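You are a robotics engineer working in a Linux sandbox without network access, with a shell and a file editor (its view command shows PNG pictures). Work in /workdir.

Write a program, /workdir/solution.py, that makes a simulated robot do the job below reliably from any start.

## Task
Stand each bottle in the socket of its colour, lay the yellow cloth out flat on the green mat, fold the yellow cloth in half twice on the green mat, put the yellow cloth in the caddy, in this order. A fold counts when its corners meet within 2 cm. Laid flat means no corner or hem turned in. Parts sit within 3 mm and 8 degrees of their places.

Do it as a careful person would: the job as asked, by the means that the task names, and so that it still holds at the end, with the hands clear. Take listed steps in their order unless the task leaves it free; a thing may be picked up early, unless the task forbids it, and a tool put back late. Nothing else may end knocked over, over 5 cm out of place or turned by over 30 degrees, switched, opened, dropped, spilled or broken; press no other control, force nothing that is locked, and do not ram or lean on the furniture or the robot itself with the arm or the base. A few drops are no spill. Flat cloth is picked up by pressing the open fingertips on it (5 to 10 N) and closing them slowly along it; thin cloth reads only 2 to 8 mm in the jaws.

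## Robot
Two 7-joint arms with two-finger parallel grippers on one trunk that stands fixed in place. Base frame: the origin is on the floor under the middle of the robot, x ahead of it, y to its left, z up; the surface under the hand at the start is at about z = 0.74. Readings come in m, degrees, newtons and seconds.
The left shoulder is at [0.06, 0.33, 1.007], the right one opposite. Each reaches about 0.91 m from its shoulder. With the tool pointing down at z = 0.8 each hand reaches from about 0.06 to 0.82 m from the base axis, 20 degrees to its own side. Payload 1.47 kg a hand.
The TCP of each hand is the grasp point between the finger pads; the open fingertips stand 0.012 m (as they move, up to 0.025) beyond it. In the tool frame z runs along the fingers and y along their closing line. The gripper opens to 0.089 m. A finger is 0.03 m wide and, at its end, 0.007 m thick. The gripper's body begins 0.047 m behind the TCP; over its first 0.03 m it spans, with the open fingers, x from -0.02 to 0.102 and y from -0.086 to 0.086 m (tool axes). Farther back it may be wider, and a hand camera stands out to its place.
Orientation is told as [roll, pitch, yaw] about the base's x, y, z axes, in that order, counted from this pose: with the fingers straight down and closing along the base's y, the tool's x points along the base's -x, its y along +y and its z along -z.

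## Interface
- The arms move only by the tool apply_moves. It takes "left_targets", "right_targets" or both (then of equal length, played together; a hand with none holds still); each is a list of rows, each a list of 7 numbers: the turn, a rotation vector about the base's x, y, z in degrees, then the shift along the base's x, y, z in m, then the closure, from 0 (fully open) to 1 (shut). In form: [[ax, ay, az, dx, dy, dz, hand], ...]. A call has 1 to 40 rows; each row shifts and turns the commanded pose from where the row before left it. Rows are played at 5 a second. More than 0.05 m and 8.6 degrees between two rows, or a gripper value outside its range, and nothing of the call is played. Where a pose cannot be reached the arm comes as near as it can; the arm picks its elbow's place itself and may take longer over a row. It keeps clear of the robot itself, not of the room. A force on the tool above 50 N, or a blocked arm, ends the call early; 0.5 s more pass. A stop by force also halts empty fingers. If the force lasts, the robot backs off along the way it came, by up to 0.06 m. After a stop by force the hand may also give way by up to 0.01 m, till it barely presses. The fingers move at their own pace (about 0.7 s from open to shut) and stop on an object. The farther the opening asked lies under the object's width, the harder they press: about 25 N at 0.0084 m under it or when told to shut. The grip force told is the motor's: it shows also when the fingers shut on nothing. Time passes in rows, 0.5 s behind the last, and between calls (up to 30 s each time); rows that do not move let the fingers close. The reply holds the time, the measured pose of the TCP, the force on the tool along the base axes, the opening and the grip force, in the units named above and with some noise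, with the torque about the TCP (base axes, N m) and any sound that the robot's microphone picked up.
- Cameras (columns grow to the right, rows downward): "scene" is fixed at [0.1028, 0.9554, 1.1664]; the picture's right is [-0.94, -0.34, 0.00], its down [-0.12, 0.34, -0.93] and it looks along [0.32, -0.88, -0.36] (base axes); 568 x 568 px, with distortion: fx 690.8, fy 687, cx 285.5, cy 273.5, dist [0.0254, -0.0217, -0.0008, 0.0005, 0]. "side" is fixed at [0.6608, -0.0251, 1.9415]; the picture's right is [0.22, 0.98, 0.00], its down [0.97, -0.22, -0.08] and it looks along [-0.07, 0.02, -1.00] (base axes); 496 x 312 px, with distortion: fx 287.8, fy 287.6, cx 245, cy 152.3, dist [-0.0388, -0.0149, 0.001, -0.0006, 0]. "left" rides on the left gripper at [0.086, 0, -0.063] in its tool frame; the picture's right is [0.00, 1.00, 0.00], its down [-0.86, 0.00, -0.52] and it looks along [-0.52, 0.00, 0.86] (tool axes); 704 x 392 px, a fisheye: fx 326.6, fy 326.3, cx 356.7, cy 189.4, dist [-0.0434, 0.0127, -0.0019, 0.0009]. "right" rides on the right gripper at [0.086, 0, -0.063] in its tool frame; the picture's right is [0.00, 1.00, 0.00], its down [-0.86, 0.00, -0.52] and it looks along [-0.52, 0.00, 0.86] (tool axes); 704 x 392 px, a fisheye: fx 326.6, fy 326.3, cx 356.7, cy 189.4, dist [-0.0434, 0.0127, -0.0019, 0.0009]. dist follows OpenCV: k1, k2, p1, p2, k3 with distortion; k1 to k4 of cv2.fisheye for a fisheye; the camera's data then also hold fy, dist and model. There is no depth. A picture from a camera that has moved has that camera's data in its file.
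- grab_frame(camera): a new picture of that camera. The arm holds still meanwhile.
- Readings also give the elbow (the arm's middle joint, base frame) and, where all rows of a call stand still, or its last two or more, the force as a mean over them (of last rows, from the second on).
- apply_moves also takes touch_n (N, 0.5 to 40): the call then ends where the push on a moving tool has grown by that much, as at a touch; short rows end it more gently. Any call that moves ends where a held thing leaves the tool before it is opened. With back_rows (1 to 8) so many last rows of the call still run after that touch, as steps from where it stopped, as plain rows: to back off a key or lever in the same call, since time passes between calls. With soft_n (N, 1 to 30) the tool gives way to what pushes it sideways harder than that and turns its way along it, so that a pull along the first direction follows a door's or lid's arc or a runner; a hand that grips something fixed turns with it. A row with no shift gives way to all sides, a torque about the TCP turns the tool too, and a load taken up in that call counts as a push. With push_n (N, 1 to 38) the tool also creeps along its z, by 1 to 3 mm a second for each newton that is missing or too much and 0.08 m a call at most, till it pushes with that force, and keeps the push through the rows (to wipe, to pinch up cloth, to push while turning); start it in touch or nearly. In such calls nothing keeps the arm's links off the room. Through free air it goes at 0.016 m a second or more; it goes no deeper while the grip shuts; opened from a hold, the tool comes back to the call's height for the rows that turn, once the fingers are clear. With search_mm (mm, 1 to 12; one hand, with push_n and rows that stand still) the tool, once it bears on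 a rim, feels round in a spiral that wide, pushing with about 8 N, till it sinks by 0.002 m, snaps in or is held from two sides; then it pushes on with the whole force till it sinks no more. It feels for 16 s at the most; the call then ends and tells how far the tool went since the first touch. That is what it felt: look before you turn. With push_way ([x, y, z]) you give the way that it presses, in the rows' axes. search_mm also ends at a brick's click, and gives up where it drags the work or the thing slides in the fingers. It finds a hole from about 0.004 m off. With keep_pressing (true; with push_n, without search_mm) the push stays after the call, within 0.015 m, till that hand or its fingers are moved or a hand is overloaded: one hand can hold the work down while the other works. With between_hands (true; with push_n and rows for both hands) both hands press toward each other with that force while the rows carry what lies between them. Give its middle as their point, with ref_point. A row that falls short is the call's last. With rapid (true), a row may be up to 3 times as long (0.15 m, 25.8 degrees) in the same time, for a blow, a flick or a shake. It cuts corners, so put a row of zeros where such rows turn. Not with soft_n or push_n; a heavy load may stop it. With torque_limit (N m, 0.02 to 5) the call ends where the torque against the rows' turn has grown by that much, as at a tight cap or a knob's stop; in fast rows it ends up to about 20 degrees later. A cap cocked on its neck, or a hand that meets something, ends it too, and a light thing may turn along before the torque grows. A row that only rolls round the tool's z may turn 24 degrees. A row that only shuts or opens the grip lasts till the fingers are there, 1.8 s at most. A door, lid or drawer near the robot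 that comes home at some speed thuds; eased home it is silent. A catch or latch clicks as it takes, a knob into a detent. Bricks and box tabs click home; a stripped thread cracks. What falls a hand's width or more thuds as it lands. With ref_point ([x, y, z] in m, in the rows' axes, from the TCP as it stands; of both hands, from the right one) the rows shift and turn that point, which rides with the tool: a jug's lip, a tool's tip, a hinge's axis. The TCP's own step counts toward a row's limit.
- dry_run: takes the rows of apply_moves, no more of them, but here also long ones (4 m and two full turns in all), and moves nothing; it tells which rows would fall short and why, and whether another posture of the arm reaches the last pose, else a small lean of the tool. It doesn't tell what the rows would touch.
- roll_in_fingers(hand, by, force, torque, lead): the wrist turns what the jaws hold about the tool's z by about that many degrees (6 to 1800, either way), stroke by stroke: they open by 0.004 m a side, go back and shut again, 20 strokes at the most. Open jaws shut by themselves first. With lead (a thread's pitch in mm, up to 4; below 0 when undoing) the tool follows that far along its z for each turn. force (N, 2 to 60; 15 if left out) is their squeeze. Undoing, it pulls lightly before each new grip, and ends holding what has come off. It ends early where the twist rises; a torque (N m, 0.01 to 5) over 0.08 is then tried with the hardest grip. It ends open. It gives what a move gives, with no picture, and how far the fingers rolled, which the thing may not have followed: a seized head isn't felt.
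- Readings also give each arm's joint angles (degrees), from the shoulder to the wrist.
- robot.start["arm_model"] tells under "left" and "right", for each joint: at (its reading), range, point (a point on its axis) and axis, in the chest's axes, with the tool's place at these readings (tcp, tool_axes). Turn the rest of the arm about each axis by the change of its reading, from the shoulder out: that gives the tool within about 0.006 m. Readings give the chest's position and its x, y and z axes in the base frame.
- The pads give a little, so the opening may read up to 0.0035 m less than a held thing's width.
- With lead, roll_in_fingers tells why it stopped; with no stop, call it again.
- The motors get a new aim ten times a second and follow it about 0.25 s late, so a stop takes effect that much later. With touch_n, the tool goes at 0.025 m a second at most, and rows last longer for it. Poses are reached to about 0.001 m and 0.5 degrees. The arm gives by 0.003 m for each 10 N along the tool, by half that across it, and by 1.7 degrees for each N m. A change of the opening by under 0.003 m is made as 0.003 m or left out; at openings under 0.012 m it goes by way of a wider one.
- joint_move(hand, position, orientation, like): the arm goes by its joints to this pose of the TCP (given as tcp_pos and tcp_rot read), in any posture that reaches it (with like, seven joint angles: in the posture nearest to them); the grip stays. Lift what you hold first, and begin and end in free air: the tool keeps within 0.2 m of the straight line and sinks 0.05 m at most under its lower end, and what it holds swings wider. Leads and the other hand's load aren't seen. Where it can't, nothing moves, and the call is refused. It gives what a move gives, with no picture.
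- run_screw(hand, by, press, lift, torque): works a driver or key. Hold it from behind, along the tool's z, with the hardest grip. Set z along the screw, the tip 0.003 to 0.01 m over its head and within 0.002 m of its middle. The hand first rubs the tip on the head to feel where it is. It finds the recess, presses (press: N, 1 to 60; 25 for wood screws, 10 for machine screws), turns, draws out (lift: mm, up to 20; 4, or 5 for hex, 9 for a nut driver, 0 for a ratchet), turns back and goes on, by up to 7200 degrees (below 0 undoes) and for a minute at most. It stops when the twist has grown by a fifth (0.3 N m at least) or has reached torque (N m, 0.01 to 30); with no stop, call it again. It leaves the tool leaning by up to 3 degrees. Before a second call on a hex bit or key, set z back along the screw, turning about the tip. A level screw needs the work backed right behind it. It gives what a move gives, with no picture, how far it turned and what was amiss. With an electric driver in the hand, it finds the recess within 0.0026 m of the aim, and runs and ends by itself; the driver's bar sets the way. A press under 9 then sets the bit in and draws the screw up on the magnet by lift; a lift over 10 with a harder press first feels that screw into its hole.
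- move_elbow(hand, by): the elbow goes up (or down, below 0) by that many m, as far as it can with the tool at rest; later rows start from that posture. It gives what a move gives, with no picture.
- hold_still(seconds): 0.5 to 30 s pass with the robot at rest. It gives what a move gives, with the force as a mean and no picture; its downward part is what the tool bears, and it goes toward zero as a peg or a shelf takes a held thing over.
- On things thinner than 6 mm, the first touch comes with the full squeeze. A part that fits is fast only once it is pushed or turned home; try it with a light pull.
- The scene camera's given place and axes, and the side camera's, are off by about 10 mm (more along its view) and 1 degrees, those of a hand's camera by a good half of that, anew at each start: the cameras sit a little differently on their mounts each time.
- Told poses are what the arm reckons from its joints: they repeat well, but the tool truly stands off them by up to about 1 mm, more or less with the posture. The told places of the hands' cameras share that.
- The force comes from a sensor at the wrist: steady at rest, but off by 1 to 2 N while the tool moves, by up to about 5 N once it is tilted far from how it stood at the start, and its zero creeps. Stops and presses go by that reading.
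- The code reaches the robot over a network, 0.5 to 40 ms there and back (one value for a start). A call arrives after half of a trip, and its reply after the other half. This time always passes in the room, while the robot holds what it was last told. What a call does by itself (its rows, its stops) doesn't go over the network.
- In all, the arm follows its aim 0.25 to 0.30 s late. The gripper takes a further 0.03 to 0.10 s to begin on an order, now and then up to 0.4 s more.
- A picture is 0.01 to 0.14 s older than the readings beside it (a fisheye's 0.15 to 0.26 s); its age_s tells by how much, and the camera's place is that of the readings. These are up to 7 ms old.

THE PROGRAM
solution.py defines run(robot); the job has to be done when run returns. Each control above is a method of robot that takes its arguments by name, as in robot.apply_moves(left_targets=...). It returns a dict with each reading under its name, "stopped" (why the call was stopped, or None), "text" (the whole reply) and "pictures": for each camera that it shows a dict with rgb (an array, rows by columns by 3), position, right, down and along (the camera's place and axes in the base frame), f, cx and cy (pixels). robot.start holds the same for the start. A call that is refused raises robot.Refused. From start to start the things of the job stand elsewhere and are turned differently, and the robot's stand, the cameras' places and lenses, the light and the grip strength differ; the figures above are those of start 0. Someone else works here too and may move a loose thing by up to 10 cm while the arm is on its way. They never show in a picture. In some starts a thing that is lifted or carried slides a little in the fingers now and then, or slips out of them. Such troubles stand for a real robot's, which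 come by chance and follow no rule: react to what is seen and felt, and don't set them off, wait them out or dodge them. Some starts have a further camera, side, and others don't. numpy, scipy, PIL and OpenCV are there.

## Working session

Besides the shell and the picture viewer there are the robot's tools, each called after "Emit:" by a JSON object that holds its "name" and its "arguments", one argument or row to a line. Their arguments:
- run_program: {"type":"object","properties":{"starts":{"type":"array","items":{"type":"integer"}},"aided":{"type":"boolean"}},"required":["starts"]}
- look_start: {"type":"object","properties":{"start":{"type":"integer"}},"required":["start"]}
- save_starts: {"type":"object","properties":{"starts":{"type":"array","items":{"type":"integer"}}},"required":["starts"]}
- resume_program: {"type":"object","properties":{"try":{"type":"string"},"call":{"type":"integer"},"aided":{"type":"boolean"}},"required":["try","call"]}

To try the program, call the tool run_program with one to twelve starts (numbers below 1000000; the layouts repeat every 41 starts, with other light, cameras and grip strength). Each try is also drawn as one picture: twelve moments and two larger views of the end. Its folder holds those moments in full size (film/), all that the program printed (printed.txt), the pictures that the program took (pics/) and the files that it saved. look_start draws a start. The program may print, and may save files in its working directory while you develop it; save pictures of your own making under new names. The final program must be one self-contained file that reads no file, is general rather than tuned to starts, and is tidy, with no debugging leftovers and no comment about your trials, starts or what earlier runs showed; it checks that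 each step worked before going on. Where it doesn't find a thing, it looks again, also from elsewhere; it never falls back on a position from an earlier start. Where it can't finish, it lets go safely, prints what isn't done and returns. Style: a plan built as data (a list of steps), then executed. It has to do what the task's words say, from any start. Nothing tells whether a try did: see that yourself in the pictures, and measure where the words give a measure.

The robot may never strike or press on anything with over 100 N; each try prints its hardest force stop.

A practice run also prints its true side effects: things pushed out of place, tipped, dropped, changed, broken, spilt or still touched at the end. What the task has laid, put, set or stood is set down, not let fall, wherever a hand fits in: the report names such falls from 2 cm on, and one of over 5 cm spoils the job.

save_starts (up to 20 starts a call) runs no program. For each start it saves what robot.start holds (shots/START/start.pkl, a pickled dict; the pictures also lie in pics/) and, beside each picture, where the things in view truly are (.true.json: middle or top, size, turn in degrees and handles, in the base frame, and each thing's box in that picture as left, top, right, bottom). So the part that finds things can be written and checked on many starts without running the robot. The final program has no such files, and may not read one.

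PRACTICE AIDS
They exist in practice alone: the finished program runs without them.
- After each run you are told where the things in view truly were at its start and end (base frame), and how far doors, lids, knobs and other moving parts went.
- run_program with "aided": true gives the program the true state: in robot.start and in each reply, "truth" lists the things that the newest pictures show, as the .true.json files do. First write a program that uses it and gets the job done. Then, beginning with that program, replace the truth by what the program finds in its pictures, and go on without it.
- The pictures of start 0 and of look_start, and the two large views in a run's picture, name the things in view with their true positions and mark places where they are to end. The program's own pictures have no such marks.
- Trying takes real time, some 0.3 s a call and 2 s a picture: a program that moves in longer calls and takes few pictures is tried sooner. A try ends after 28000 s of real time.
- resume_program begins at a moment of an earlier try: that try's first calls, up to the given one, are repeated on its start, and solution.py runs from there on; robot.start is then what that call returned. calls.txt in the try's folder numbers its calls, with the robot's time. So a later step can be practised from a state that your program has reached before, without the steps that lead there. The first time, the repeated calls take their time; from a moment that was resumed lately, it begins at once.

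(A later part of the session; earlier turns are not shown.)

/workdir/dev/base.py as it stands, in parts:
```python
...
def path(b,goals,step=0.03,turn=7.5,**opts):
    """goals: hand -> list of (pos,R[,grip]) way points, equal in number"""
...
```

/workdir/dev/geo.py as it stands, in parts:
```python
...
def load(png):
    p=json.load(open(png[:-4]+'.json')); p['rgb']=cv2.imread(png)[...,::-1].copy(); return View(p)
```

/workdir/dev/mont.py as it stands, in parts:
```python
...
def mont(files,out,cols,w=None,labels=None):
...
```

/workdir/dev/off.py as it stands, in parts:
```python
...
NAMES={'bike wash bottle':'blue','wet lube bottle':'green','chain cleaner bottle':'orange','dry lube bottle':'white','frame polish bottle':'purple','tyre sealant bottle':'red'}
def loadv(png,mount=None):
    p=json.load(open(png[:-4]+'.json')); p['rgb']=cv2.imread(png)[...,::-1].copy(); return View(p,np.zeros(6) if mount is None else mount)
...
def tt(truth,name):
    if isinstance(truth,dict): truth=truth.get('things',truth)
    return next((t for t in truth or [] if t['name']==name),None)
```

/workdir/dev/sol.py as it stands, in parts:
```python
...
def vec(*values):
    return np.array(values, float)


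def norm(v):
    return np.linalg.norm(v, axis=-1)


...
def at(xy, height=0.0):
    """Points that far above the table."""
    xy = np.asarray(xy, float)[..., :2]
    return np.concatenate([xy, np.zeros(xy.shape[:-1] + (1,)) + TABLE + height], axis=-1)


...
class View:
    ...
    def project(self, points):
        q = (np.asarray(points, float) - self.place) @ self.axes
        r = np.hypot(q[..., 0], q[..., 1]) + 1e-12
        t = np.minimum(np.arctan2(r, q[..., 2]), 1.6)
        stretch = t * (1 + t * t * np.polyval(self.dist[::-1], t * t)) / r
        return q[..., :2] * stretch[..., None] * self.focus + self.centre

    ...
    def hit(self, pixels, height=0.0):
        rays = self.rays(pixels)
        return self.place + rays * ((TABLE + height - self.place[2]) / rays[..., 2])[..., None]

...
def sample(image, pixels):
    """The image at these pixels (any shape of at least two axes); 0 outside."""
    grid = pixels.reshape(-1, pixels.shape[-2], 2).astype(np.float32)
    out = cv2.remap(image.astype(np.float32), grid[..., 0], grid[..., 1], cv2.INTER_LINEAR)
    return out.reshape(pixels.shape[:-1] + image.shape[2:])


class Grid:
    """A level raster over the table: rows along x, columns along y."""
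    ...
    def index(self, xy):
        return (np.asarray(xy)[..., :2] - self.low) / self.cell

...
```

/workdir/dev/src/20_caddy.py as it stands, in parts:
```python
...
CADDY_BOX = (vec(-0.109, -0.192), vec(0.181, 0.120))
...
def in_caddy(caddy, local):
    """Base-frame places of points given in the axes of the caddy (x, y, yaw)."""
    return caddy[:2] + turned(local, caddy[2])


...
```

```bash
cd /workdir; cat dev/base.py; for t in t11 t12 t18 t19 t20 t24; do echo "#### $t"; cat dev/$t.py; done; cat dev/top.py dev/mont.py dev/last.sh
```

```text
import time, pickle, os
import numpy as np, cv2
from scipy.spatial.transform import Rotation as Rot

DOWN = np.diag([-1.0, 1.0, -1.0])
def rpy_to_R(rpy): return Rot.from_euler('xyz', rpy, degrees=True).as_matrix() @ DOWN
def R_to_rpy(R): return Rot.from_matrix(R @ DOWN).as_euler('xyz', degrees=True)
def ori(yaw=0, pitch=0, roll=0): return rpy_to_R([roll, pitch, yaw])

class Bot:
    def __init__(s, robot):
        s.r = robot; s.last = robot.start; s.n = 0
        s.grip = {h: float(np.clip(1 - s.last[h+'_finger_gap']/0.089, 0, 1)) for h in ('left','right')}
        for h in s.grip:
            if s.last[h+'_finger_force']>3: s.grip[h]=1.0
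            if s.grip[h]<0.02: s.grip[h]=0.0
    def pos(s, h): return np.array(s.last[h+'_tcp_pos'])
    def R(s, h): return rpy_to_R(s.last[h+'_tcp_rot'])
    def rows(s, h, pos, R, grip, n):
        dp = (np.array(pos)-s.pos(h))/n if pos is not None else np.zeros(3)
        rv = Rot.from_matrix(R @ s.R(h).T).as_rotvec(degrees=True)/n if R is not None else np.zeros(3)
        g0 = s.grip[h]; g1 = g0 if grip is None else grip
        return [[*map(float,rv), *map(float,dp), float(g0+(g1-g0)*(i+1)/n)] for i in range(n)]
    def move(s, step=0.04, n=1, **goals):
        opts = {k: goals.pop(k) for k in list(goals) if k not in ('left','right')}
        goals = {h: (tuple(g)+(None,None))[:3] for h,g in goals.items()}
        for h,(p,R,g) in goals.items():
            if p is not None: n = max(n, int(np.ceil(np.linalg.norm(np.array(p)-s.pos(h))/step)))
            if R is not None: n = max(n, int(np.ceil(np.degrees(Rot.from_matrix(R @ s.R(h).T).magnitude())/8.0)))
        rows = {h+'_targets': s.rows(h,*g,n) for h,g in goals.items()}
        for i in range(0,n,40):
            t=time.time()
            s.last = s.r.apply_moves(**{k:v[i:i+40] for k,v in rows.items()}, **opts)
            if s.last['stopped']: break
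        for h,g in goals.items():
            if g[2] is not None: s.grip[h]=g[2]
        s.report(n,t,goals)
        return s.last
    def report(s,n,t,hands):
        L=s.last
        x=[l[:90] for l in L['text'].split('\n') if not any(l.startswith(x) for x in ('time_s','left_','right_','chest','stops so','hardest press','left joints allow','right joints allow')) and 'as was asked' not in l]
        print('n%d t%.1f r%.0f'%(n,L['time_s'],time.time()-t),*['%s%s F%s g%.1f/%.0f'%(h[0],np.round(L[h+'_tcp_pos'],4).tolist(),L[h+'_force'],L[h+'_finger_gap']*1000,L[h+'_finger_force']) for h in hands],'TOUCH' if 'as was asked' in L['text'] else '',*x)
    def snap(s, cam, name=None):
        t=time.time()
        r = s.r.grab_frame(camera=cam)
        s.n += 1
        d = dict(r); d['state']={k:v for k,v in s.last.items() if k!='pictures'}
        pickle.dump(d, open('%s.pkl'%(name or 'v%02d_%s'%(s.n,cam)),'wb'))
        s.snapr=r
        return r
    def cloth(s, r=None):
        r = r or s.snapr
        tr = r.get('truth')
        if isinstance(tr,dict): tr=tr.get('things',tr)
        for t in tr or []:
            if t['name']=='yellow cloth': return t

SH={'left':np.array([0.06,0.33,1.007]),'right':np.array([0.06,-0.33,1.007])}
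TZ=0.74
def unit(v): v=np.asarray(v,float); return v/np.linalg.norm(v)
def span(h,p,R):
    z=R[:,2]; f=np.asarray(p)-0.247*z-SH[h]
    d=unit(f)+np.array([0,0,-0.2]); u=unit(d-z*(d@z))
    return np.linalg.norm(f-0.076*u)
def tipoff(gap): return float(np.interp(gap,[0,0.02,0.045,0.0664,0.089],[0.0247,0.0252,0.0236,0.0198,0.012]))
def leaned(h,tip,yaw,off=0.025,lim=0.632,way=None):
    """pose with the fingertips at tip, leaning outward as little as the reach needs"""
    tip=np.array(tip,float)
    o=unit((tip-SH[h])*[1,1,0]) if way is None else unit([*way,0]); ax=np.cross([0,0,-1],o)
    for t in range(0,60,1):
        R=Rot.from_rotvec(ax*np.radians(t)).as_matrix()@ori(yaw)
        p=tip-off*R[:,2]
        if span(h,p,R)<lim: break
    return p,R
def path(b,goals,step=0.03,turn=7.5,**opts):
    """goals: hand -> list of (pos,R[,grip]) way points, equal in number"""
    cur={h:(b.pos(h),b.R(h),b.grip[h]) for h in goals}; rows={h:[] for h in goals}
    for i in range(len(next(iter(goals.values())))):
        n=1; d={}
        for h,w in goals.items():
            p,R=w[i][:2]; g=w[i][2] if len(w[i])>2 else cur[h][2]
            d[h]=(np.array(p)-cur[h][0],Rot.from_matrix(R@cur[h][1].T).as_rotvec(degrees=True),cur[h][2],g)
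            n=max(n,int(np.ceil(np.linalg.norm(d[h][0])/step)),int(np.ceil(np.linalg.norm(d[h][1])/turn)))
            cur[h]=(np.array(p),R,g)
        for h,(dp,rv,g0,g1) in d.items():
            rows[h]+=[[*map(float,rv/n),*map(float,dp/n),float(g0+(g1-g0)*(k+1)/n)] for k in range(n)]
    N=len(next(iter(rows.values())))
    for i in range(0,N,40):
        t=time.time()
        b.last=b.r.apply_moves(**{h+'_targets':r[i:i+40] for h,r in rows.items()},**opts)
        if b.last['stopped']: break
    for h in goals: b.grip[h]=cur[h][2]
    b.report(N,t,goals)
def pinch(b,h,xy,yaw,gap=0.04,n=6,push=7,way=None,up=0.06):
    g=1-gap/0.089
    p,R=leaned(h,[xy[0],xy[1],TZ],yaw,tipoff(gap),way=way)
    low=0.015*abs(R[2,0])+(gap/2+0.007)*abs(R[2,1])
    p=p+[0,0,low]
    path(b,{h:[(p+[0,0,up],R,g),(p+[0,0,0.008],R,g)]},step=0.04)
    b.move(**{h:(p-[0,0,0.01],R)},step=0.004,touch_n=3)
    b.move(**{h:(None,None,None)},n=2,push_n=push,push_way=[0,0,-1])
    b.move(**{h:(None,None,1.0)},n=n,push_n=push,push_way=[0,0,-1])
def oc(b,cam='side'):
    b.snap(cam); c=b.cloth()
    if c: print('CLOTH',c['own_corners'],c['lies_open'],c['top_z']); return np.array(c['own_corners'])
def ang(v): return float(np.degrees(np.arctan2(v[1],v[0])))
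def pinch2(b,P,yaw,gap=0.035,n=8,push=7,up=0.07):
    g=1-gap/0.089; pr={}
    for h in P:
        p,R=leaned(h,[P[h][0],P[h][1],TZ],yaw[h],tipoff(gap))
        low=0.015*abs(R[2,0])+(gap/2+0.007)*abs(R[2,1]); pr[h]=(p+[0,0,low],R)
    path(b,{h:[(p+[0,0,up],R,g),(p+[0,0,0.008],R,g)] for h,(p,R) in pr.items()},step=0.04)
    for h,(p,R) in pr.items():
        b.move(**{h:(p-[0,0,0.01],R)},step=0.004,touch_n=3)
        b.move(**{h:(None,None,None)},n=2,push_n=push,push_way=[0,0,-1])
        b.move(**{h:(None,None,1.0)},n=n,push_n=push,push_way=[0,0,-1])
def closerows(b,h,gap,rate=0.004,push=7):
    gs=list(np.arange(gap-rate,0.011,-rate))+[0.0]
    rows=[[0,0,0,0,0,0,float(1-g/0.089)] for g in gs]
    t=time.time()
    b.last=b.r.apply_moves(**{h+'_targets':rows},push_n=push,push_way=[0,0,-1]); b.grip[h]=1.0
    b.report(len(rows),t,[h])
def pinch3(b,P,yaw,gap=0.045,push=7,up=0.05,rate=0.004,tilt=None):
    g=1-gap/0.089; pr={}
    for h in P:
        p,R=leaned(h,[P[h][0],P[h][1],TZ],yaw[h],tipoff(gap))
        if tilt is not None: 
            R=Rot.from_rotvec(tilt[h]).as_matrix()@R; p=np.array([P[h][0],P[h][1],TZ])-tipoff(gap)*R[:,2]
        low=0.015*abs(R[2,0])+(gap/2+0.007)*abs(R[2,1]); pr[h]=(p+[0,0,low],R)
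    path(b,{h:[(p+[0,0,up],R,g),(p+[0,0,0.008],R,g)] for h,(p,R) in pr.items()},step=0.04)
    for h,(p,R) in pr.items():
        b.move(**{h:(p-[0,0,0.01],R)},step=0.004,touch_n=3)
        b.move(**{h:(None,None,None)},n=2,push_n=push,push_way=[0,0,-1])
        print('   moment',b.last[h+'_moment'])
        closerows(b,h,gap,rate,push)
def rot(axis,deg): return Rot.from_rotvec(unit(axis)*np.radians(deg)).as_matrix()
def tip_pose(tip,R,off=0.025): return (np.array(tip,float)-off*R[:,2],R)
def raw(b,rows,**opts):
    t=time.time(); b.last=b.r.apply_moves(**{h+'_targets':[[*map(float,r),b.grip[h]] for r in v] for h,v in rows.items()},**opts); b.report(len(next(iter(rows.values()))),t,rows)
def reachify(h,tip,R0,off=0.025,lim=0.632):
    tip=np.array(tip,float)
    o=unit((tip-SH[h])*[1,1,0]); ax=np.cross([0,0,-1],o)
    for t in range(0,70,1):
        R=Rot.from_rotvec(ax*np.radians(t)).as_matrix()@R0
        p=tip-off*R[:,2]
        if span(h,p,R)<lim: break
    return p,R
def tip(b,h): return b.pos(h)+0.025*b.R(h)[:,2]
def lean(way,deg): return rot(np.cross([0,0,-1],[way[0],way[1],0]),deg)
def closerows(b,h,gap,rate=0.004,push=7,shift=(0,0,0)):
    gs=list(np.arange(gap-rate,0.011,-rate))+[0.0]
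    rows=[]; g0=gap
    for g in gs:
        rows.append([0,0,0,*map(float,np.array(shift)*(g0-g)/gap),float(1-g/0.089)]); g0=g
    t=time.time()
    b.last=b.r.apply_moves(**{h+'_targets':rows},push_n=push,push_way=[0,0,-1]); b.grip[h]=1.0
    b.report(len(rows),t,[h])
def pinch4(b,P,yaw,gap=0.045,push=7,up=0.05,rate=0.004,shift=None,pre=None):
    g=1-gap/0.089; pr={}
    for h in P:
        R=ori(yaw[h]) if pre is None else pre[h]@ori(yaw[h])
        p,R=reachify(h,[P[h][0],P[h][1],TZ],R,tipoff(gap))
        low=0.015*abs(R[2,0])+(gap/2+0.007)*abs(R[2,1]); pr[h]=(p+[0,0,low],R)
        print('   lean',h,np.round(R[2],2))
    path(b,{h:[(p+[0,0,up],R,g),(p+[0,0,0.012],R,g)] for h,(p,R) in pr.items()},step=0.04)
    for h,(p,R) in pr.items():
        b.move(**{h:(p-[0,0,0.01],R)},step=0.004,touch_n=3)
        b.move(**{h:(None,None,None)},n=2,push_n=push,push_way=[0,0,-1])
        print('   moment',b.last[h+'_moment'])
        closerows(b,h,gap,rate,push,(0,0,0) if shift is None else [*shift[h],0])
def scoop(b,h,edge,u,depth=0.032,gap=0.045,dz=0.003,push=7,yaw=None,rate=0.004,keep=1.0,maxt=20):
    """edge: xy on the cloth's edge; u: inward direction; inner finger stays put"""
    u3=np.array([u[0],u[1],0.]); edge=np.array([edge[0],edge[1],TZ])
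    def pose(g,inner):
        t=min(np.degrees(np.arcsin(min(1,dz/max(g,1e-3)))),maxt)
        R=lean(u,t)@ori(yaw); y=R[:,1]*np.sign(R[:,1]@u3)
        return inner-y*g/2-tipoff(g)*R[:,2],R
    inner=edge+depth*u3+[0,0,dz]
    p,R=pose(gap,inner); g=1-gap/0.089
    path(b,{h:[(p+[0,0,0.05],R,g),(p+[0,0,0.014],R,g)]},step=0.04)
    b.move(**{h:(p-[0,0,0.01],R)},step=0.004,touch_n=3)
    b.move(**{h:(None,None,None)},n=2,push_n=push,push_way=[0,0,-1])
    print('   moment',b.last[h+'_moment'],'z',b.pos(h)[2]-p[2])
    rows=[]
    for g in list(np.arange(gap-rate,0.011,-rate))+[0.0]:
        p1,R1=pose(max(g,0.006),inner-(1-keep)*u3*(gap-g)/2)
        d=p1-p; d[2]=0
        rows.append([*map(float,Rot.from_matrix(R1@R.T).as_rotvec(degrees=True)),*map(float,d),float(1-g/0.089)]); p,R=p1,R1
    t=time.time(); b.last=b.r.apply_moves(**{h+'_targets':rows},push_n=push,push_way=[0,0,-1]); b.grip[h]=1.0
    b.report(len(rows),t,[h]); print('   moment',b.last[h+'_moment'])
def pinch5(b,P,yaw,gap=0.05,push=8,up=0.05,rate=0.004):
    """both hands close together"""
    g=1-gap/0.089; pr={}
    for h in P:
        p,R=reachify(h,[P[h][0],P[h][1],TZ],ori(yaw[h]),tipoff(gap))
        low=0.015*abs(R[2,0])+(gap/2+0.007)*abs(R[2,1]); pr[h]=(p+[0,0,low],R)
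        print('   lean',h,np.round(R[2],2))
    path(b,{h:[(p+[0,0,up],R,g),(p+[0,0,0.014],R,g)] for h,(p,R) in pr.items()},step=0.04)
    for h,(p,R) in pr.items():
        b.move(**{h:(p-[0,0,0.01],R)},step=0.004,touch_n=3)
    b.move(**{h:(None,None,None) for h in P},n=2,push_n=push,push_way=[0,0,-1])
    print('   moment',*[b.last[h+'_moment'] for h in P])
    rows=[[0,0,0,0,0,0,float(1-g/0.089)] for g in list(np.arange(gap-rate,0.011,-rate))+[0.0]]
    t=time.time()
    b.last=b.r.apply_moves(**{h+'_targets':rows for h in P},push_n=push,push_way=[0,0,-1])
    for h in P: b.grip[h]=1.0
    b.report(len(rows),t,P)
def unpinch(b,h,gap,push=5,rate=0.006):
    b.move(**{h:(b.pos(h)-[0,0,0.03],None)},step=0.004,touch_n=2)
    b.move(**{h:(None,None,None)},n=2,push_n=push,push_way=[0,0,-1])
    rows=[[0,0,0,0,0,0,float(1-g/0.089)] for g in np.arange(0.014,gap+1e-4,rate)]
    t=time.time(); b.last=b.r.apply_moves(**{h+'_targets':rows},push_n=push,push_way=[0,0,-1]); b.grip[h]=rows[-1][-1]
    b.report(len(rows),t,[h])
#### t11
def run(robot):
    b=Bot(robot)
    A=np.array([0.476,0.143]); B=np.array([0.591,0.435]); e=unit(B-A); nn=np.array([-e[1],e[0]])
    a=ang(e)
    path(b,{'right':[leaned('right',[0.45,0.17,0.9],a-180-45)],'left':[leaned('left',[0.55,0.43,0.9],a+45)]},step=0.045)
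    pinch3(b,{'right':A+0.016*unit(e+nn),'left':B+0.016*unit(nn-e)},{'right':a-180-45,'left':a+45},0.045)
    b.snap('left'); b.snap('right')
    d=np.linalg.norm(B-A)-0.045; y=0.18
    def both(pts,**k):
        path(b,{'right':[tip_pose([x,y,z],rot([1,0,0],r)@ori(-w)) for x,z,w,r in pts],'left':[tip_pose([x,y+d,z],rot([1,0,0],-r)@ori(w)) for x,z,w,r in pts]},**k)
        if b.last['stopped']: raise SystemExit
    both([(0.45,0.9,110,10),(0.45,1.09,90,28)],step=0.04)
    oc(b,'scene')
    if min(b.last['left_finger_gap'],b.last['right_finger_gap'])<0.0003: return
    robot.hold_still(seconds=3)
    oc(b,'scene')
    sh=[[0,0,0,0.05,0,0],[0,0,0,-0.1,0,0],[0,0,0,0.1,0,0],[0,0,0,-0.1,0,0],[0,0,0,0.05,0,0],[0,0,0,0,0,0]]
    raw(b,{'left':sh,'right':sh},rapid=True)
    oc(b,'scene')
    robot.hold_still(seconds=2)
    oc(b,'scene')
#### t12
def run(robot):
    b=Bot(robot)
    b.move(left=(b.pos('left')+[0,0.06,0],None),step=0.005,touch_n=2)
    d=tip(b,'left')[1]-tip(b,'right')[1]; print('d',d); y=0.18
    oc(b,'scene')
    d-=0.008
    def both(pts,**k):
        path(b,{'right':[reachify('right',[x,y,z],rot([0,1,0],s)@rot([1,0,0],r)@ori(-w)) for x,z,w,r,s in pts],'left':[reachify('left',[x,y+d,z],rot([0,1,0],s)@rot([1,0,0],-r)@ori(w)) for x,z,w,r,s in pts]},**k)
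        if b.last['stopped']: raise SystemExit
    both([(0.24,1.09,90,28,0),(0.24,0.95,90,28,0)],step=0.04)
    oc(b,'scene')
    both([(0.36,0.85,110,20,5)],step=0.03)
    oc(b,'scene')
    both([(0.50,0.79,130,15,15),(0.59,0.757,135,15,15)],step=0.03)
    oc(b,'scene'); b.snap('left'); b.snap('right')
    b.move(left=(None,None,0.8),right=(None,None,0.8),n=2)
    b.snap('left'); b.snap('right')
    path(b,{'right':[(b.pos('right')+[0.03,-0.03,0],b.R('right')),(b.pos('right')+[0.03,-0.03,0.08],b.R('right')),leaned('right',[0.45,-0.05,0.98],-90)],'left':[(b.pos('left')+[0.03,0.03,0],b.R('left')),(b.pos('left')+[0.03,0.03,0.08],b.R('left')),leaned('left',[0.48,0.36,1.05],90)]},step=0.03)
    oc(b,'left'); oc(b,'side')
#### t18
def iron(b,h,C,u,yaw,press,z=0.0035):
    R=ori(yaw); P=lambda s,z: tip_pose([*(C+s*u),TZ+z],R,0.0247)
    path(b,{h:[(*P(0.04,0.03),1.0),P(0.04,z+0.002)]},step=0.04)
    path(b,{h:[P(0.035,z),P(0.014 if press else -0.015,z)]},step=0.006)
    if press:
        b.move(**{h:(None,None,None)},n=8,push_n=press,push_way=[0,0,-1])
    path(b,{h:[P(0.01 if press else -0.015,0.06)]},step=0.02)
    oc(b,'scene')
    b.r.hold_still(seconds=2)
    oc(b,'scene')
def run(robot):
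    b=Bot(robot); h='left'
    C=np.array([0.300,0.472]); u=unit([1,-1])
    iron(b,h,C,u,225,0)
    iron(b,h,C,u,225,10)
    iron(b,h,np.array([0.618,0.167]),unit([-1,1]),225,10)
#### t19
def run(robot):
    b=Bot(robot)
    NR=np.array([0.313,0.153]); FR=np.array([0.620,0.168]); FL=np.array([0.617,0.475]); NL=np.array([0.305,0.468])
    MR=(NR+FR)/2; ML=(NL+FL)/2; e=unit(ML-MR); a=ang(e)
    path(b,{'left':[leaned('left',[0.46,0.45,0.88],90)]},step=0.045)
    path(b,{'right':[leaned('right',[0.46,0.18,0.9],-90)]},step=0.045)
    pinch5(b,{'right':MR+0.025*e,'left':ML-0.025*e},{'right':a-180,'left':a},0.05)
    oc(b,'scene')
    d=np.linalg.norm(tip(b,'left')[:2]-tip(b,'right')[:2])-0.002; y=0.185
    def both(pts,**k):
        path(b,{'right':[reachify('right',[x,y,TZ+z],rot([0,1,0],s)@ori(-90)) for x,z,s in pts],'left':[reachify('left',[x,y+d,TZ+z],rot([0,1,0],s)@ori(90)) for x,z,s in pts]},**k)
        if b.last['stopped']: raise SystemExit
    both([(0.465,0.16,0)],step=0.025)
    oc(b,'scene')
    both([(0.24,0.16,0),(0.24,0.06,0)],step=0.035)
    oc(b,'scene')
    both([(0.30,0.04,20),(0.36,0.025,35),(0.47,0.015,40)],step=0.025)
    oc(b,'scene')
    ys={h:b.R(h)[:,1]*np.sign(b.R(h)[2,1]) for h in ('left','right')}
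    b.move(**{h:(b.pos(h)+ys[h]*0.012,None,1-0.024/0.089) for h in ys},n=2)
    path(b,{'right':[(b.pos('right')+[0.035,0,0.005],b.R('right')),(b.pos('right')+[0.035,0,0.08],b.R('right')),leaned('right',[0.45,-0.05,0.98],-90)],'left':[(b.pos('left')+[0.035,0,0.005],b.R('left')),(b.pos('left')+[0.035,0,0.08],b.R('left')),leaned('left',[0.42,0.32,0.95],180)]},step=0.03)
    oc(b,'left'); oc(b,'scene')
#### t20
def run(robot):
    b=Bot(robot); h='left'; gap=0.055
    pinch5(b,{h:[0.41,0.311]},{h:180},gap,push=8)
    oc(b,'scene')
    def go(pts,**k):
        path(b,{'left':[reachify('left',[x,y,TZ+z],rot([0,1,0],s)@ori(w)) for x,y,z,w,s in pts]},**k)
        if b.last['stopped']: raise SystemExit
    go([(0.41,0.311,0.17,180,0)],step=0.02)
    oc(b,'scene')
    go([(0.24,0.31,0.17,90,0),(0.24,0.31,0.06,90,0)],step=0.025)
    oc(b,'scene')
    go([(0.30,0.31,0.04,90,20),(0.36,0.31,0.025,90,35)],step=0.02)
    oc(b,'scene')
    go([(0.48,0.31,0.017,90,40)],step=0.02)
    oc(b,'scene')
    R=b.R(h); y=R[:,1]*np.sign(R[2,1])
    b.move(left=(b.pos(h)+y*0.015,None,1-0.03/0.089),n=2)
    path(b,{'left':[(b.pos('left')+[0.035,0,0.005],R),(b.pos('left')+[0.035,0,0.08],R),leaned('left',[0.42,0.31,0.90],180)]},step=0.03)
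    oc(b,'left'); oc(b,'scene')
#### t24
Y=0.355
def run(robot):
    b=Bot(robot); h='left'
    def P(x,y,z,w,s,off=0.025): return reachify('left',[x,y,TZ+z],rot([0,0,1],w-90)@rot([0,1,0],s)@ori(90),off)
    def go(pts,**k):
        path(b,{'left':[P(*p) for p in pts]},**k)
        if b.last['stopped']: raise SystemExit
    s=40; gap=0.035; R=rot([0,1,0],s)@ori(90); y=R[:,1]*np.sign(R[2,1])
    def low(x,z,g): return (np.array([x,Y,TZ+z])+y*g/2-tipoff(g)*R[:,2],R,1-g/0.089)
    path(b,{h:[low(0.515,0.03,gap),low(0.51,0.007,gap)]},step=0.03)
    path(b,{h:[low(0.474,0.005,gap)]},step=0.008)
    path(b,{h:[(low(0.468,0.009,0.004)[0],R,1.0)]},step=0.004)
    oc(b,'scene')
    go([(0.44,Y,0.06,90,25),(0.39,Y,0.19,90,0)],step=0.02)
    oc(b,'scene')
    go([(0.38,0.25,0.19,180,0)],step=0.025)
    oc(b,'scene')
    go([(0.38,0.25,0.165,180,10),(0.38,0.32,0.125,180,20)],step=0.02)
    oc(b,'scene')
    go([(0.38,0.42,0.05,180,25),(0.38,0.45,0.018,180,25)],step=0.02)
    R=b.R(h); y=R[:,1]*np.sign(R[2,1])
    b.move(left=(b.pos(h)+y*0.01,None,1-0.03/0.089),n=2)
    path(b,{'left':[(b.pos('left')+[0,0.02,0.03],R),(b.pos('left')+[0,0.02,0.08],R),leaned('left',[0.44,0.37,0.90],180)]},step=0.03)
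    oc(b,'left'); oc(b,'scene')
import sys; sys.path.insert(0,'/workdir/dev')
from geo import *; from mont import mont
def top(png,x0=0.22,x1=0.72,y0=0.1,y1=0.7,res=0.001,z=0.741,grid=True):
    v=load(png); im=v.warp([x0,y0,z],[0,res,0],[res,0,0],int((y1-y0)/res),int((x1-x0)/res))[...,::-1].copy()
    if grid:
        for x in np.arange(np.ceil(x0*10)/10,x1,0.1):
            for y in np.arange(np.ceil(y0*10)/10,y1,0.1):
                p=(int((y-y0)/res),int((x-x0)/res)); cv2.drawMarker(im,p,(255,0,0),0,7); cv2.putText(im,'%.1f,%.1f'%(x,y),p,0,0.3,(255,255,255))
    return im
if __name__=='__main__':
    mont([top(f) for f in sys.argv[2:]],'/workdir/dev/m2.png',int(sys.argv[1]),labels=[f.split('/')[-1][:-4] for f in sys.argv[2:]])
import sys,cv2,numpy as np
def mont(files,out,cols,w=None,labels=None):
    ims=[cv2.imread(f) if isinstance(f,str) else f for f in files]
    if w is None: w=ims[0].shape[1]
    h=int(ims[0].shape[0]*w/ims[0].shape[1])
    ims=[cv2.resize(i,(w,h),interpolation=cv2.INTER_AREA) for i in ims]
    for k,i in enumerate(ims):
        cv2.putText(i,str(labels[k]) if labels else str(k),(4,16),0,0.55,(255,0,255),2)
    while len(ims)%cols: ims.append(np.zeros_like(ims[0]))
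    cv2.imwrite(out,np.vstack([np.hstack(ims[r:r+cols]) for r in range(0,len(ims),cols)]))
if __name__=='__main__':
    mont(sys.argv[4:],sys.argv[1],int(sys.argv[2]),int(sys.argv[3]),[f.split('/')[-1][:-4] for f in sys.argv[4:]])
#!/bin/bash
# montage of a run's own pictures: last.sh [run] [cols] [first] [count]
R=${1:-$(ls -d /workdir/runs/* | tail -1)}; [ "$R" = "-" ] && R=$(ls -d /workdir/runs/* | tail -1); cols=${2:-3}
cd /workdir; python3 - <<P
import sys,glob,cv2,numpy as np; sys.path.insert(0,'dev')
from mont import mont
fs=[f for f in sorted(glob.glob('$R/pics/*.png')) if not f.split('/')[-1].startswith('000')]
a=${3:-0}; fs=fs[a:]; fs=fs[:${4:-100}]
ims=[]
for f in fs:
    i=cv2.imread(f)
    if 'scene' in f and 'start1' in f.split('/')[-3][-6:]: i=i[225:455,20:430]
    s=min(480/i.shape[1],270/i.shape[0]); i=cv2.resize(i,None,fx=s,fy=s,interpolation=cv2.INTER_AREA); o=np.zeros((270,480,3),np.uint8); o[:i.shape[0],:i.shape[1]]=i[:270,:480]; ims.append(o)
mont(ims,'dev/m1.png',$cols,labels=[f.split('/')[-1][:-4] for f in fs])
P
```

View /workdir/start0/pics/000_scene.png

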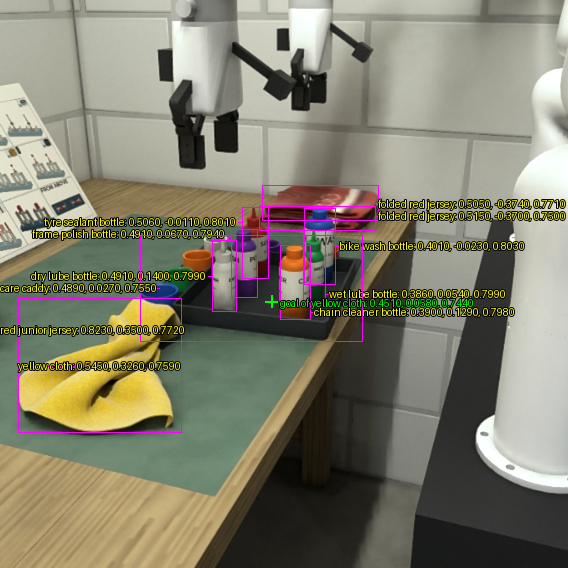

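```bash
cd /workdir; ls runs | tail -30; ls runs/033_start0 2>/dev/null | head -50; python3 -c "
import json;print(json.dumps([t for t in json.load(open('shots/1/pics/000_scene.true.json')).get('things',[]) if 'cloth' in t['name'] or 'mat' in t['name'] or 'caddy' in t['name']],indent=0)[:3000])" 
```

```text
020_start1
021_start1
022_start1
023_start1
024_start1
025_start1
026_start1
027_start1
028_start1
029_start1
030_start1
031_start1
031_start12
031_start18
031_start19
031_start20
031_start8
032_start19
032_start20
032_start44
032_start6
032_start8
033_start0
033_start1
033_start12
033_start17
033_start20
033_start3
033_start34
033_start8
calls.txt
film
film.png
log.txt
pics
printed.txt
solution.py
v001.pkl
v002.pkl
v003.pkl
v004.pkl
v005.pkl
v006.pkl
v007.pkl
v008.pkl
v009.pkl
v010.pkl
v011.pkl
v012.pkl
v013.pkl
v014.pkl
v015.pkl
v016.pkl
v017.pkl
v018.pkl
v019.pkl
v020.pkl
v021.pkl
v022.pkl
v023.pkl
v024.pkl
v025.pkl
v026.pkl
v027.pkl
v028.pkl
v029.pkl
v030.pkl
v031.pkl
v032.pkl
[
{
"name": "yellow cloth",
"centre": [
0.503,
0.299,
0.76
],
"corners": [
[
0.388,
0.401,
0.741
],
[
0.512,
0.152,
0.748
],
[
0.598,
0.312,
0.741
],
[
0.53,
0.426,
0.783
]
],
"top_z": 0.799,
"own_corners": [
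[
0.525,
0.154,
0.741
],
[
0.514,
0.3,
0.741
],
[
0.388,
0.401,
0.741
],
[
0.598,
0.312,
0.741
]
],
"lies_open": 0.3,
"box": [
124,
297,
246,
395
]
},
{
"name": "green mat",
"top": [
0.56,
0.125,
0.74
],
"size": [
0.75,
0.54
],
"yaw": -90.0
},
{
"name": "caddy",
"top": [
0.425,
-0.041,
0.744
],
"size": [
0.232,
0.21
],
"yaw": -90.0
},
{
"name": "care caddy",
"centre": [
0.46,
-0.075,
0.755
],
"size": [
0.312,
0.292,
0.03
],
"yaw": -90.0,
"tilt": 0,
"foot_top_z": [
0.74,
0.77
],
"box": [
220,
237,
423,
321
]
}
]
```

```bash
cd /workdir; ls runs/018_start1/pics | grep png | tail -12; python3 - <<P
import sys,cv2; sys.path.insert(0,'dev')
from mont import mont
import glob
fs=['runs/009_start1/pics/019_right.png','runs/009_start1/pics/030_left.png']+sorted(glob.glob('runs/018_start1/pics/08[6-9]_[lr]*.png'))[:2]
mont(fs,'dev/m1.png',2,704)
P
```

```text
079_scene.png
081_scene.png
083_scene.png
085_scene.png
086_left.png
087_right.png
090_left.png
091_right.png
093_left.png
094_side.png
```

View /workdir/dev/m1.png

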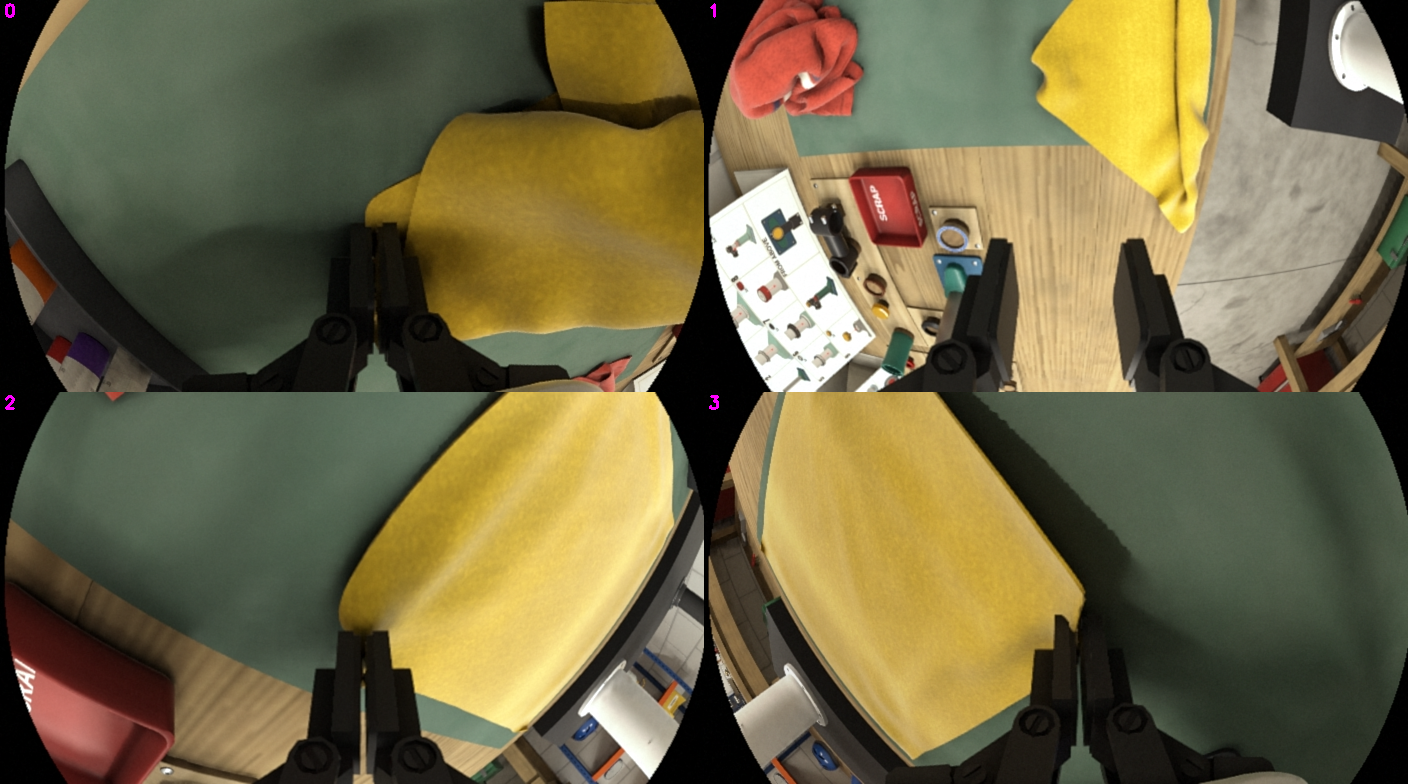

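```bash
cd /workdir; cat > dev/b1.py <<P
from off import *
ims=[]
for s in range(41):
    f='/workdir/shots/%d/pics/000_left.png'%s
    v=loadv(f); tr=json.load(open(f[:-4]+'.true.json'))
    c=tt(tr,'yellow cloth')
    if c is None:
        c=tt(json.load(open('/workdir/shots/%d/pics/000_scene.true.json'%s)),'yellow cloth')
    g=Grid(np.array(c['centre'][:2])-0.2,np.array(c['centre'][:2])+0.2,0.002)
    im=sample(v.rgb,v.project(at(g.xy,0.01))).astype(np.uint8)[...,::-1].copy()
    for k,p in enumerate(c['own_corners']):
        q=v.hit(v.project(np.array(p)),0.01); i=g.index(q)
        cv2.circle(im,(int(i[1]),int(i[0])),3,(255,0,0) if p[2]<0.745 else (0,0,255),-1); cv2.putText(im,str(k),(int(i[1])+3,int(i[0])),0,0.4,(255,255,255))
    ims.append(im)
mont(ims,'/workdir/dev/m1.png',7)
P
cd dev; python3 b1.py
```

```text
(no output)
```

View /workdir/dev/m1.png

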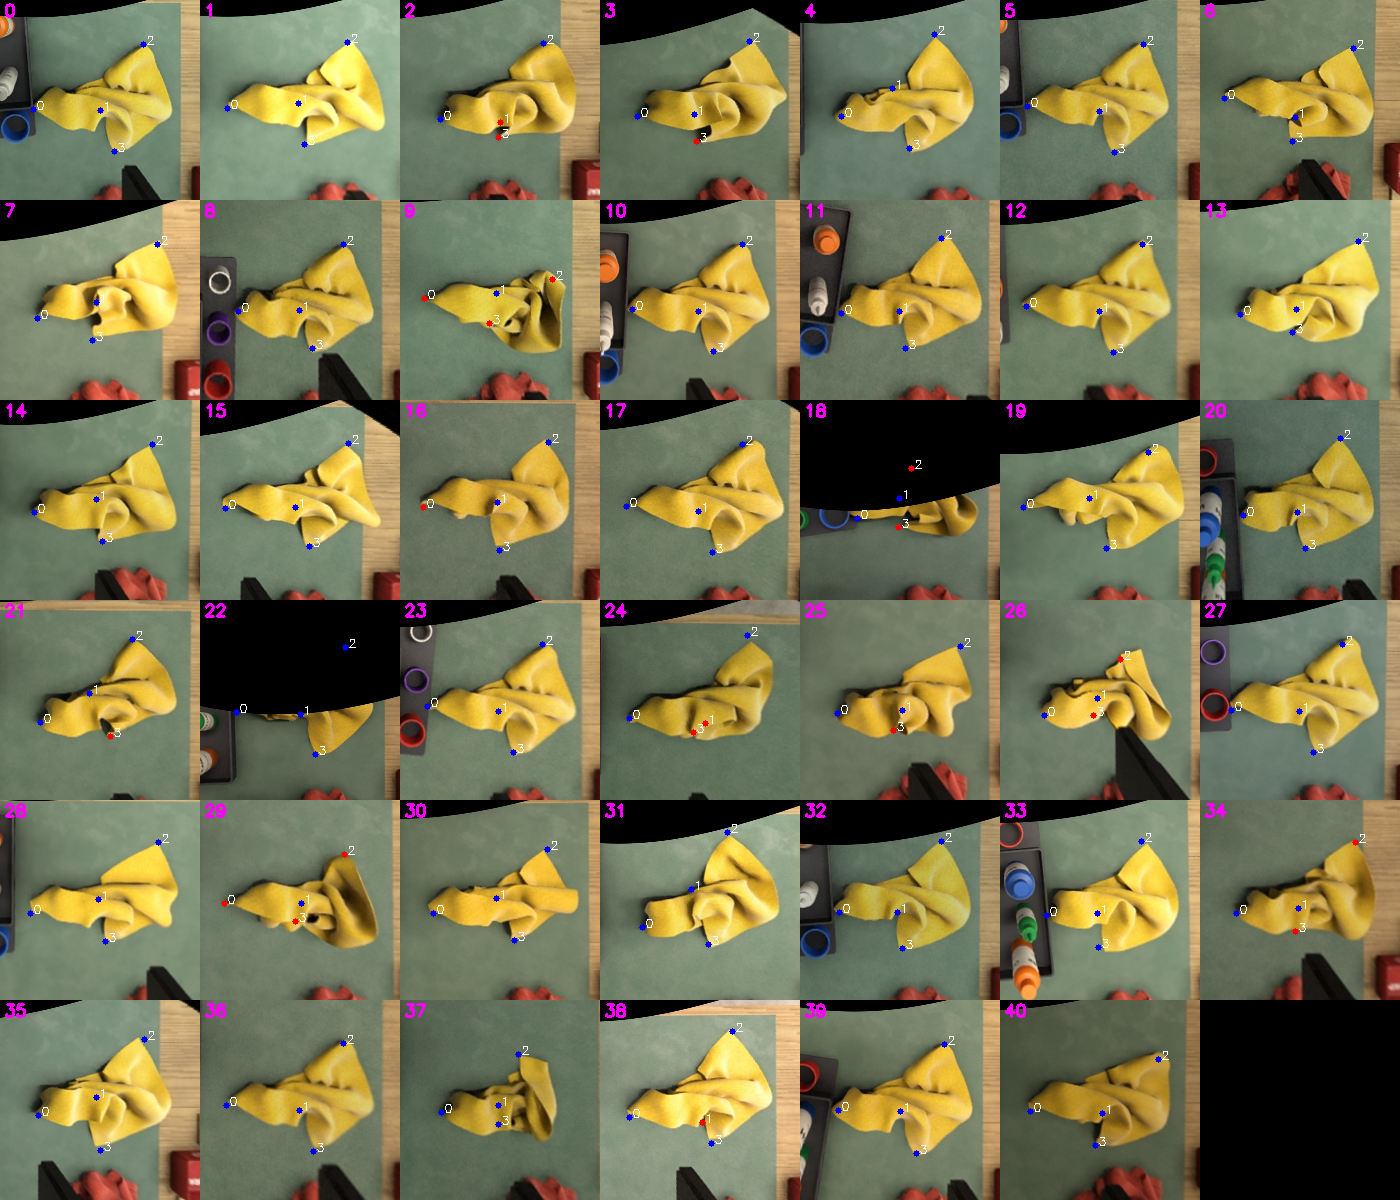

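```bash
cd /workdir/dev; cat > b2.py <<P
from off import *
import itertools
rows=[]
for s in range(41):
    T={}
    for f in glob.glob('/workdir/shots/%d/pics/000_*.true.json'%s):
        for t in json.load(open(f))['things']: T[t['name']]=t
    m=T['green mat']; c=T['caddy']; cad=vec(*c['top'][:2],c['yaw']+90)
    # resolve the half turn by the caddy's middle
    cc=np.array(T['care caddy']['centre'][:2])
    cad=min([vec(*cad[:2],cad[2]+k*90) for k in range(4)],key=lambda p:norm(in_caddy(p,(0.036,-0.036))-cc))
    box=in_caddy(cad,np.array(list(itertools.product(*zip(*CADDY_BOX)))))
    j=T.get('red junior jersey')
    others=[(n,t.get('centre',t.get('top'))[:2]) for n,t in T.items() if n not in NAMES and 'caddy' not in n and 'cloth' not in n and 'mat' not in n and 'jersey' not in n]
    print(s,'mat',m['top'][:2],round(m['yaw']),'cad',cad.round(3),'left %.3f free %.3f'%(box[:,1].max(),m['top'][1]+0.375-box[:,1].max()),'x',box[:,0].min().round(3),box[:,0].max().round(3),'J',j and np.round(np.array(j['centre'][:2])-m['top'][:2],2), others if s<1 else '')
P
python3 b2.py; grep -h CLOTH ../runs/018_start1/printed.txt | tail -1
```

```text
0 mat [0.61, 0.125] -90 cad [0.451 0.058 5.   ] left 0.193 free 0.307 x 0.332 0.648 J [0.21 0.22] []
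1 mat [0.56, 0.125] -90 cad [ 0.425 -0.041  0.   ] left 0.079 free 0.421 x 0.316 0.606 J None 
2 mat [0.56, 0.125] -90 cad [ 0.425 -0.041  0.   ] left 0.079 free 0.421 x 0.316 0.606 J None 
3 mat [0.51, 0.125] -90 cad [ 0.375 -0.041  0.   ] left 0.079 free 0.421 x 0.266 0.556 J [0.21 0.22] 
4 mat [0.56, 0.125] -90 cad [ 0.425 -0.041  0.   ] left 0.079 free 0.421 x 0.316 0.606 J None 
5 mat [0.56, 0.125] -90 cad [0.399 0.048 3.   ] left 0.177 free 0.323 x 0.284 0.59 J None 
6 mat [0.56, 0.125] -90 cad [ 0.425 -0.041  0.   ] left 0.079 free 0.421 x 0.316 0.606 J None 
7 mat [0.56, 0.125] -90 cad [ 0.425 -0.041  0.   ] left 0.079 free 0.421 x 0.316 0.606 J None 
8 mat [0.61, 0.125] -90 cad [  0.638   0.01  179.   ] left 0.205 free 0.295 x 0.455 0.75 J None 
9 mat [0.56, 0.125] -90 cad [ 0.425 -0.041  0.   ] left 0.079 free 0.421 x 0.316 0.606 J None 
10 mat [0.56, 0.125] -90 cad [ 0.46   0.067 -3.   ] left 0.193 free 0.307 x 0.341 0.647 J [0.21 0.22] 
11 mat [0.56, 0.025] -90 cad [ 0.412 -0.014 -9.   ] left 0.122 free 0.278 x 0.274 0.61 J None 
12 mat [0.56, 0.125] -90 cad [ 0.408 -0.034 93.   ] left 0.157 free 0.343 x 0.279 0.605 J None 
13 mat [0.56, 0.125] -90 cad [ 0.425 -0.041  0.   ] left 0.079 free 0.421 x 0.316 0.606 J None 
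14 mat [0.56, 0.125] -90 cad [ 0.425 -0.041  0.   ] left 0.079 free 0.421 x 0.316 0.606 J [0.21 0.22] 
15 mat [0.56, 0.125] -90 cad [ 0.425 -0.041  0.   ] left 0.079 free 0.421 x 0.316 0.606 J None 
16 mat [0.56, 0.125] -90 cad [ 0.425 -0.041  0.   ] left 0.079 free 0.421 x 0.316 0.606 J None 
17 mat [0.56, 0.125] -90 cad [  0.464  -0.118 181.   ] left 0.076 free 0.424 x 0.28 0.575 J None 
18 mat [0.56, 0.125] -90 cad [0.399 0.082 9.   ] left 0.229 free 0.271 x 0.273 0.608 J [0.21 0.22] 
19 mat [0.51, 0.025] -90 cad [ 0.375 -0.141  0.   ] left -0.021 free 0.421 x 0.266 0.556 J [0.21 0.22] 
20 mat [0.61, 0.125] -90 cad [  0.618   0.1   -86.   ] left 0.217 free 0.283 x 0.419 0.75 J None 
21 mat [0.56, 0.125] -90 cad [ 0.425 -0.041  0.   ] left 0.079 free 0.421 x 0.316 0.606 J None 
22 mat [0.51, 0.125] -90 cad [  0.488   0.079 -88.   ] left 0.192 free 0.308 x 0.292 0.614 J [0.21 0.22] 
23 mat [0.56, 0.125] -90 cad [  0.481  -0.007 175.   ] left 0.200 free 0.300 x 0.29 0.606 J None 
24 mat [0.61, 0.125] -90 cad [ 0.475 -0.041  0.   ] left 0.079 free 0.421 x 0.366 0.656 J None 
25 mat [0.56, 0.125] -90 cad [ 0.425 -0.041  0.   ] left 0.079 free 0.421 x 0.316 0.606 J None 
26 mat [0.61, 0.125] -90 cad [ 0.475 -0.041  0.   ] left 0.079 free 0.421 x 0.366 0.656 J None 
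27 mat [0.56, 0.125] -90 cad [  0.46   -0.003 182.   ] left 0.193 free 0.307 x 0.272 0.573 J None 
28 mat [0.61, 0.125] -90 cad [ 0.475 -0.041  0.   ] left 0.079 free 0.421 x 0.366 0.656 J None 
29 mat [0.56, 0.125] -90 cad [ 0.425 -0.041  0.   ] left 0.079 free 0.421 x 0.316 0.606 J None 
30 mat [0.51, 0.125] -90 cad [ 0.375 -0.041  0.   ] left 0.079 free 0.421 x 0.266 0.556 J None 
31 mat [0.56, 0.075] -90 cad [ 0.425 -0.091  0.   ] left 0.029 free 0.421 x 0.316 0.606 J [0.21 0.22] 
32 mat [0.51, 0.075] -90 cad [0.387 0.024 4.   ] left 0.156 free 0.294 x 0.27 0.581 J [0.21 0.22] 
33 mat [0.56, 0.125] -90 cad [  0.516   0.099 -85.   ] left 0.218 free 0.282 x 0.315 0.651 J None 
34 mat [0.61, 0.025] -90 cad [ 0.475 -0.141  0.   ] left -0.021 free 0.421 x 0.366 0.656 J None 
35 mat [0.56, 0.125] -90 cad [ 0.425 -0.041  0.   ] left 0.079 free 0.421 x 0.316 0.606 J None 
36 mat [0.56, 0.125] -90 cad [  0.456  -0.07  178.   ] left 0.128 free 0.372 x 0.271 0.572 J None 
37 mat [0.56, 0.125] -90 cad [ 0.425 -0.041  0.   ] left 0.079 free 0.421 x 0.316 0.606 J None 
38 mat [0.61, 0.125] -90 cad [ 0.475 -0.041  0.   ] left 0.079 free 0.421 x 0.366 0.656 J None 
39 mat [0.61, 0.125] -90 cad [  0.636   0.067 261.   ] left 0.205 free 0.295 x 0.418 0.772 J [0.21 0.22] 
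40 mat [0.56, 0.125] -90 cad [ 0.425 -0.041  0.   ] left 0.079 free 0.421 x 0.316 0.606 J None 
CLOTH [[0.309, 0.157, 0.741], [0.612, 0.174, 0.749], [0.609, 0.474, 0.741], [0.313, 0.46, 0.75]] 0.99 0.751
```

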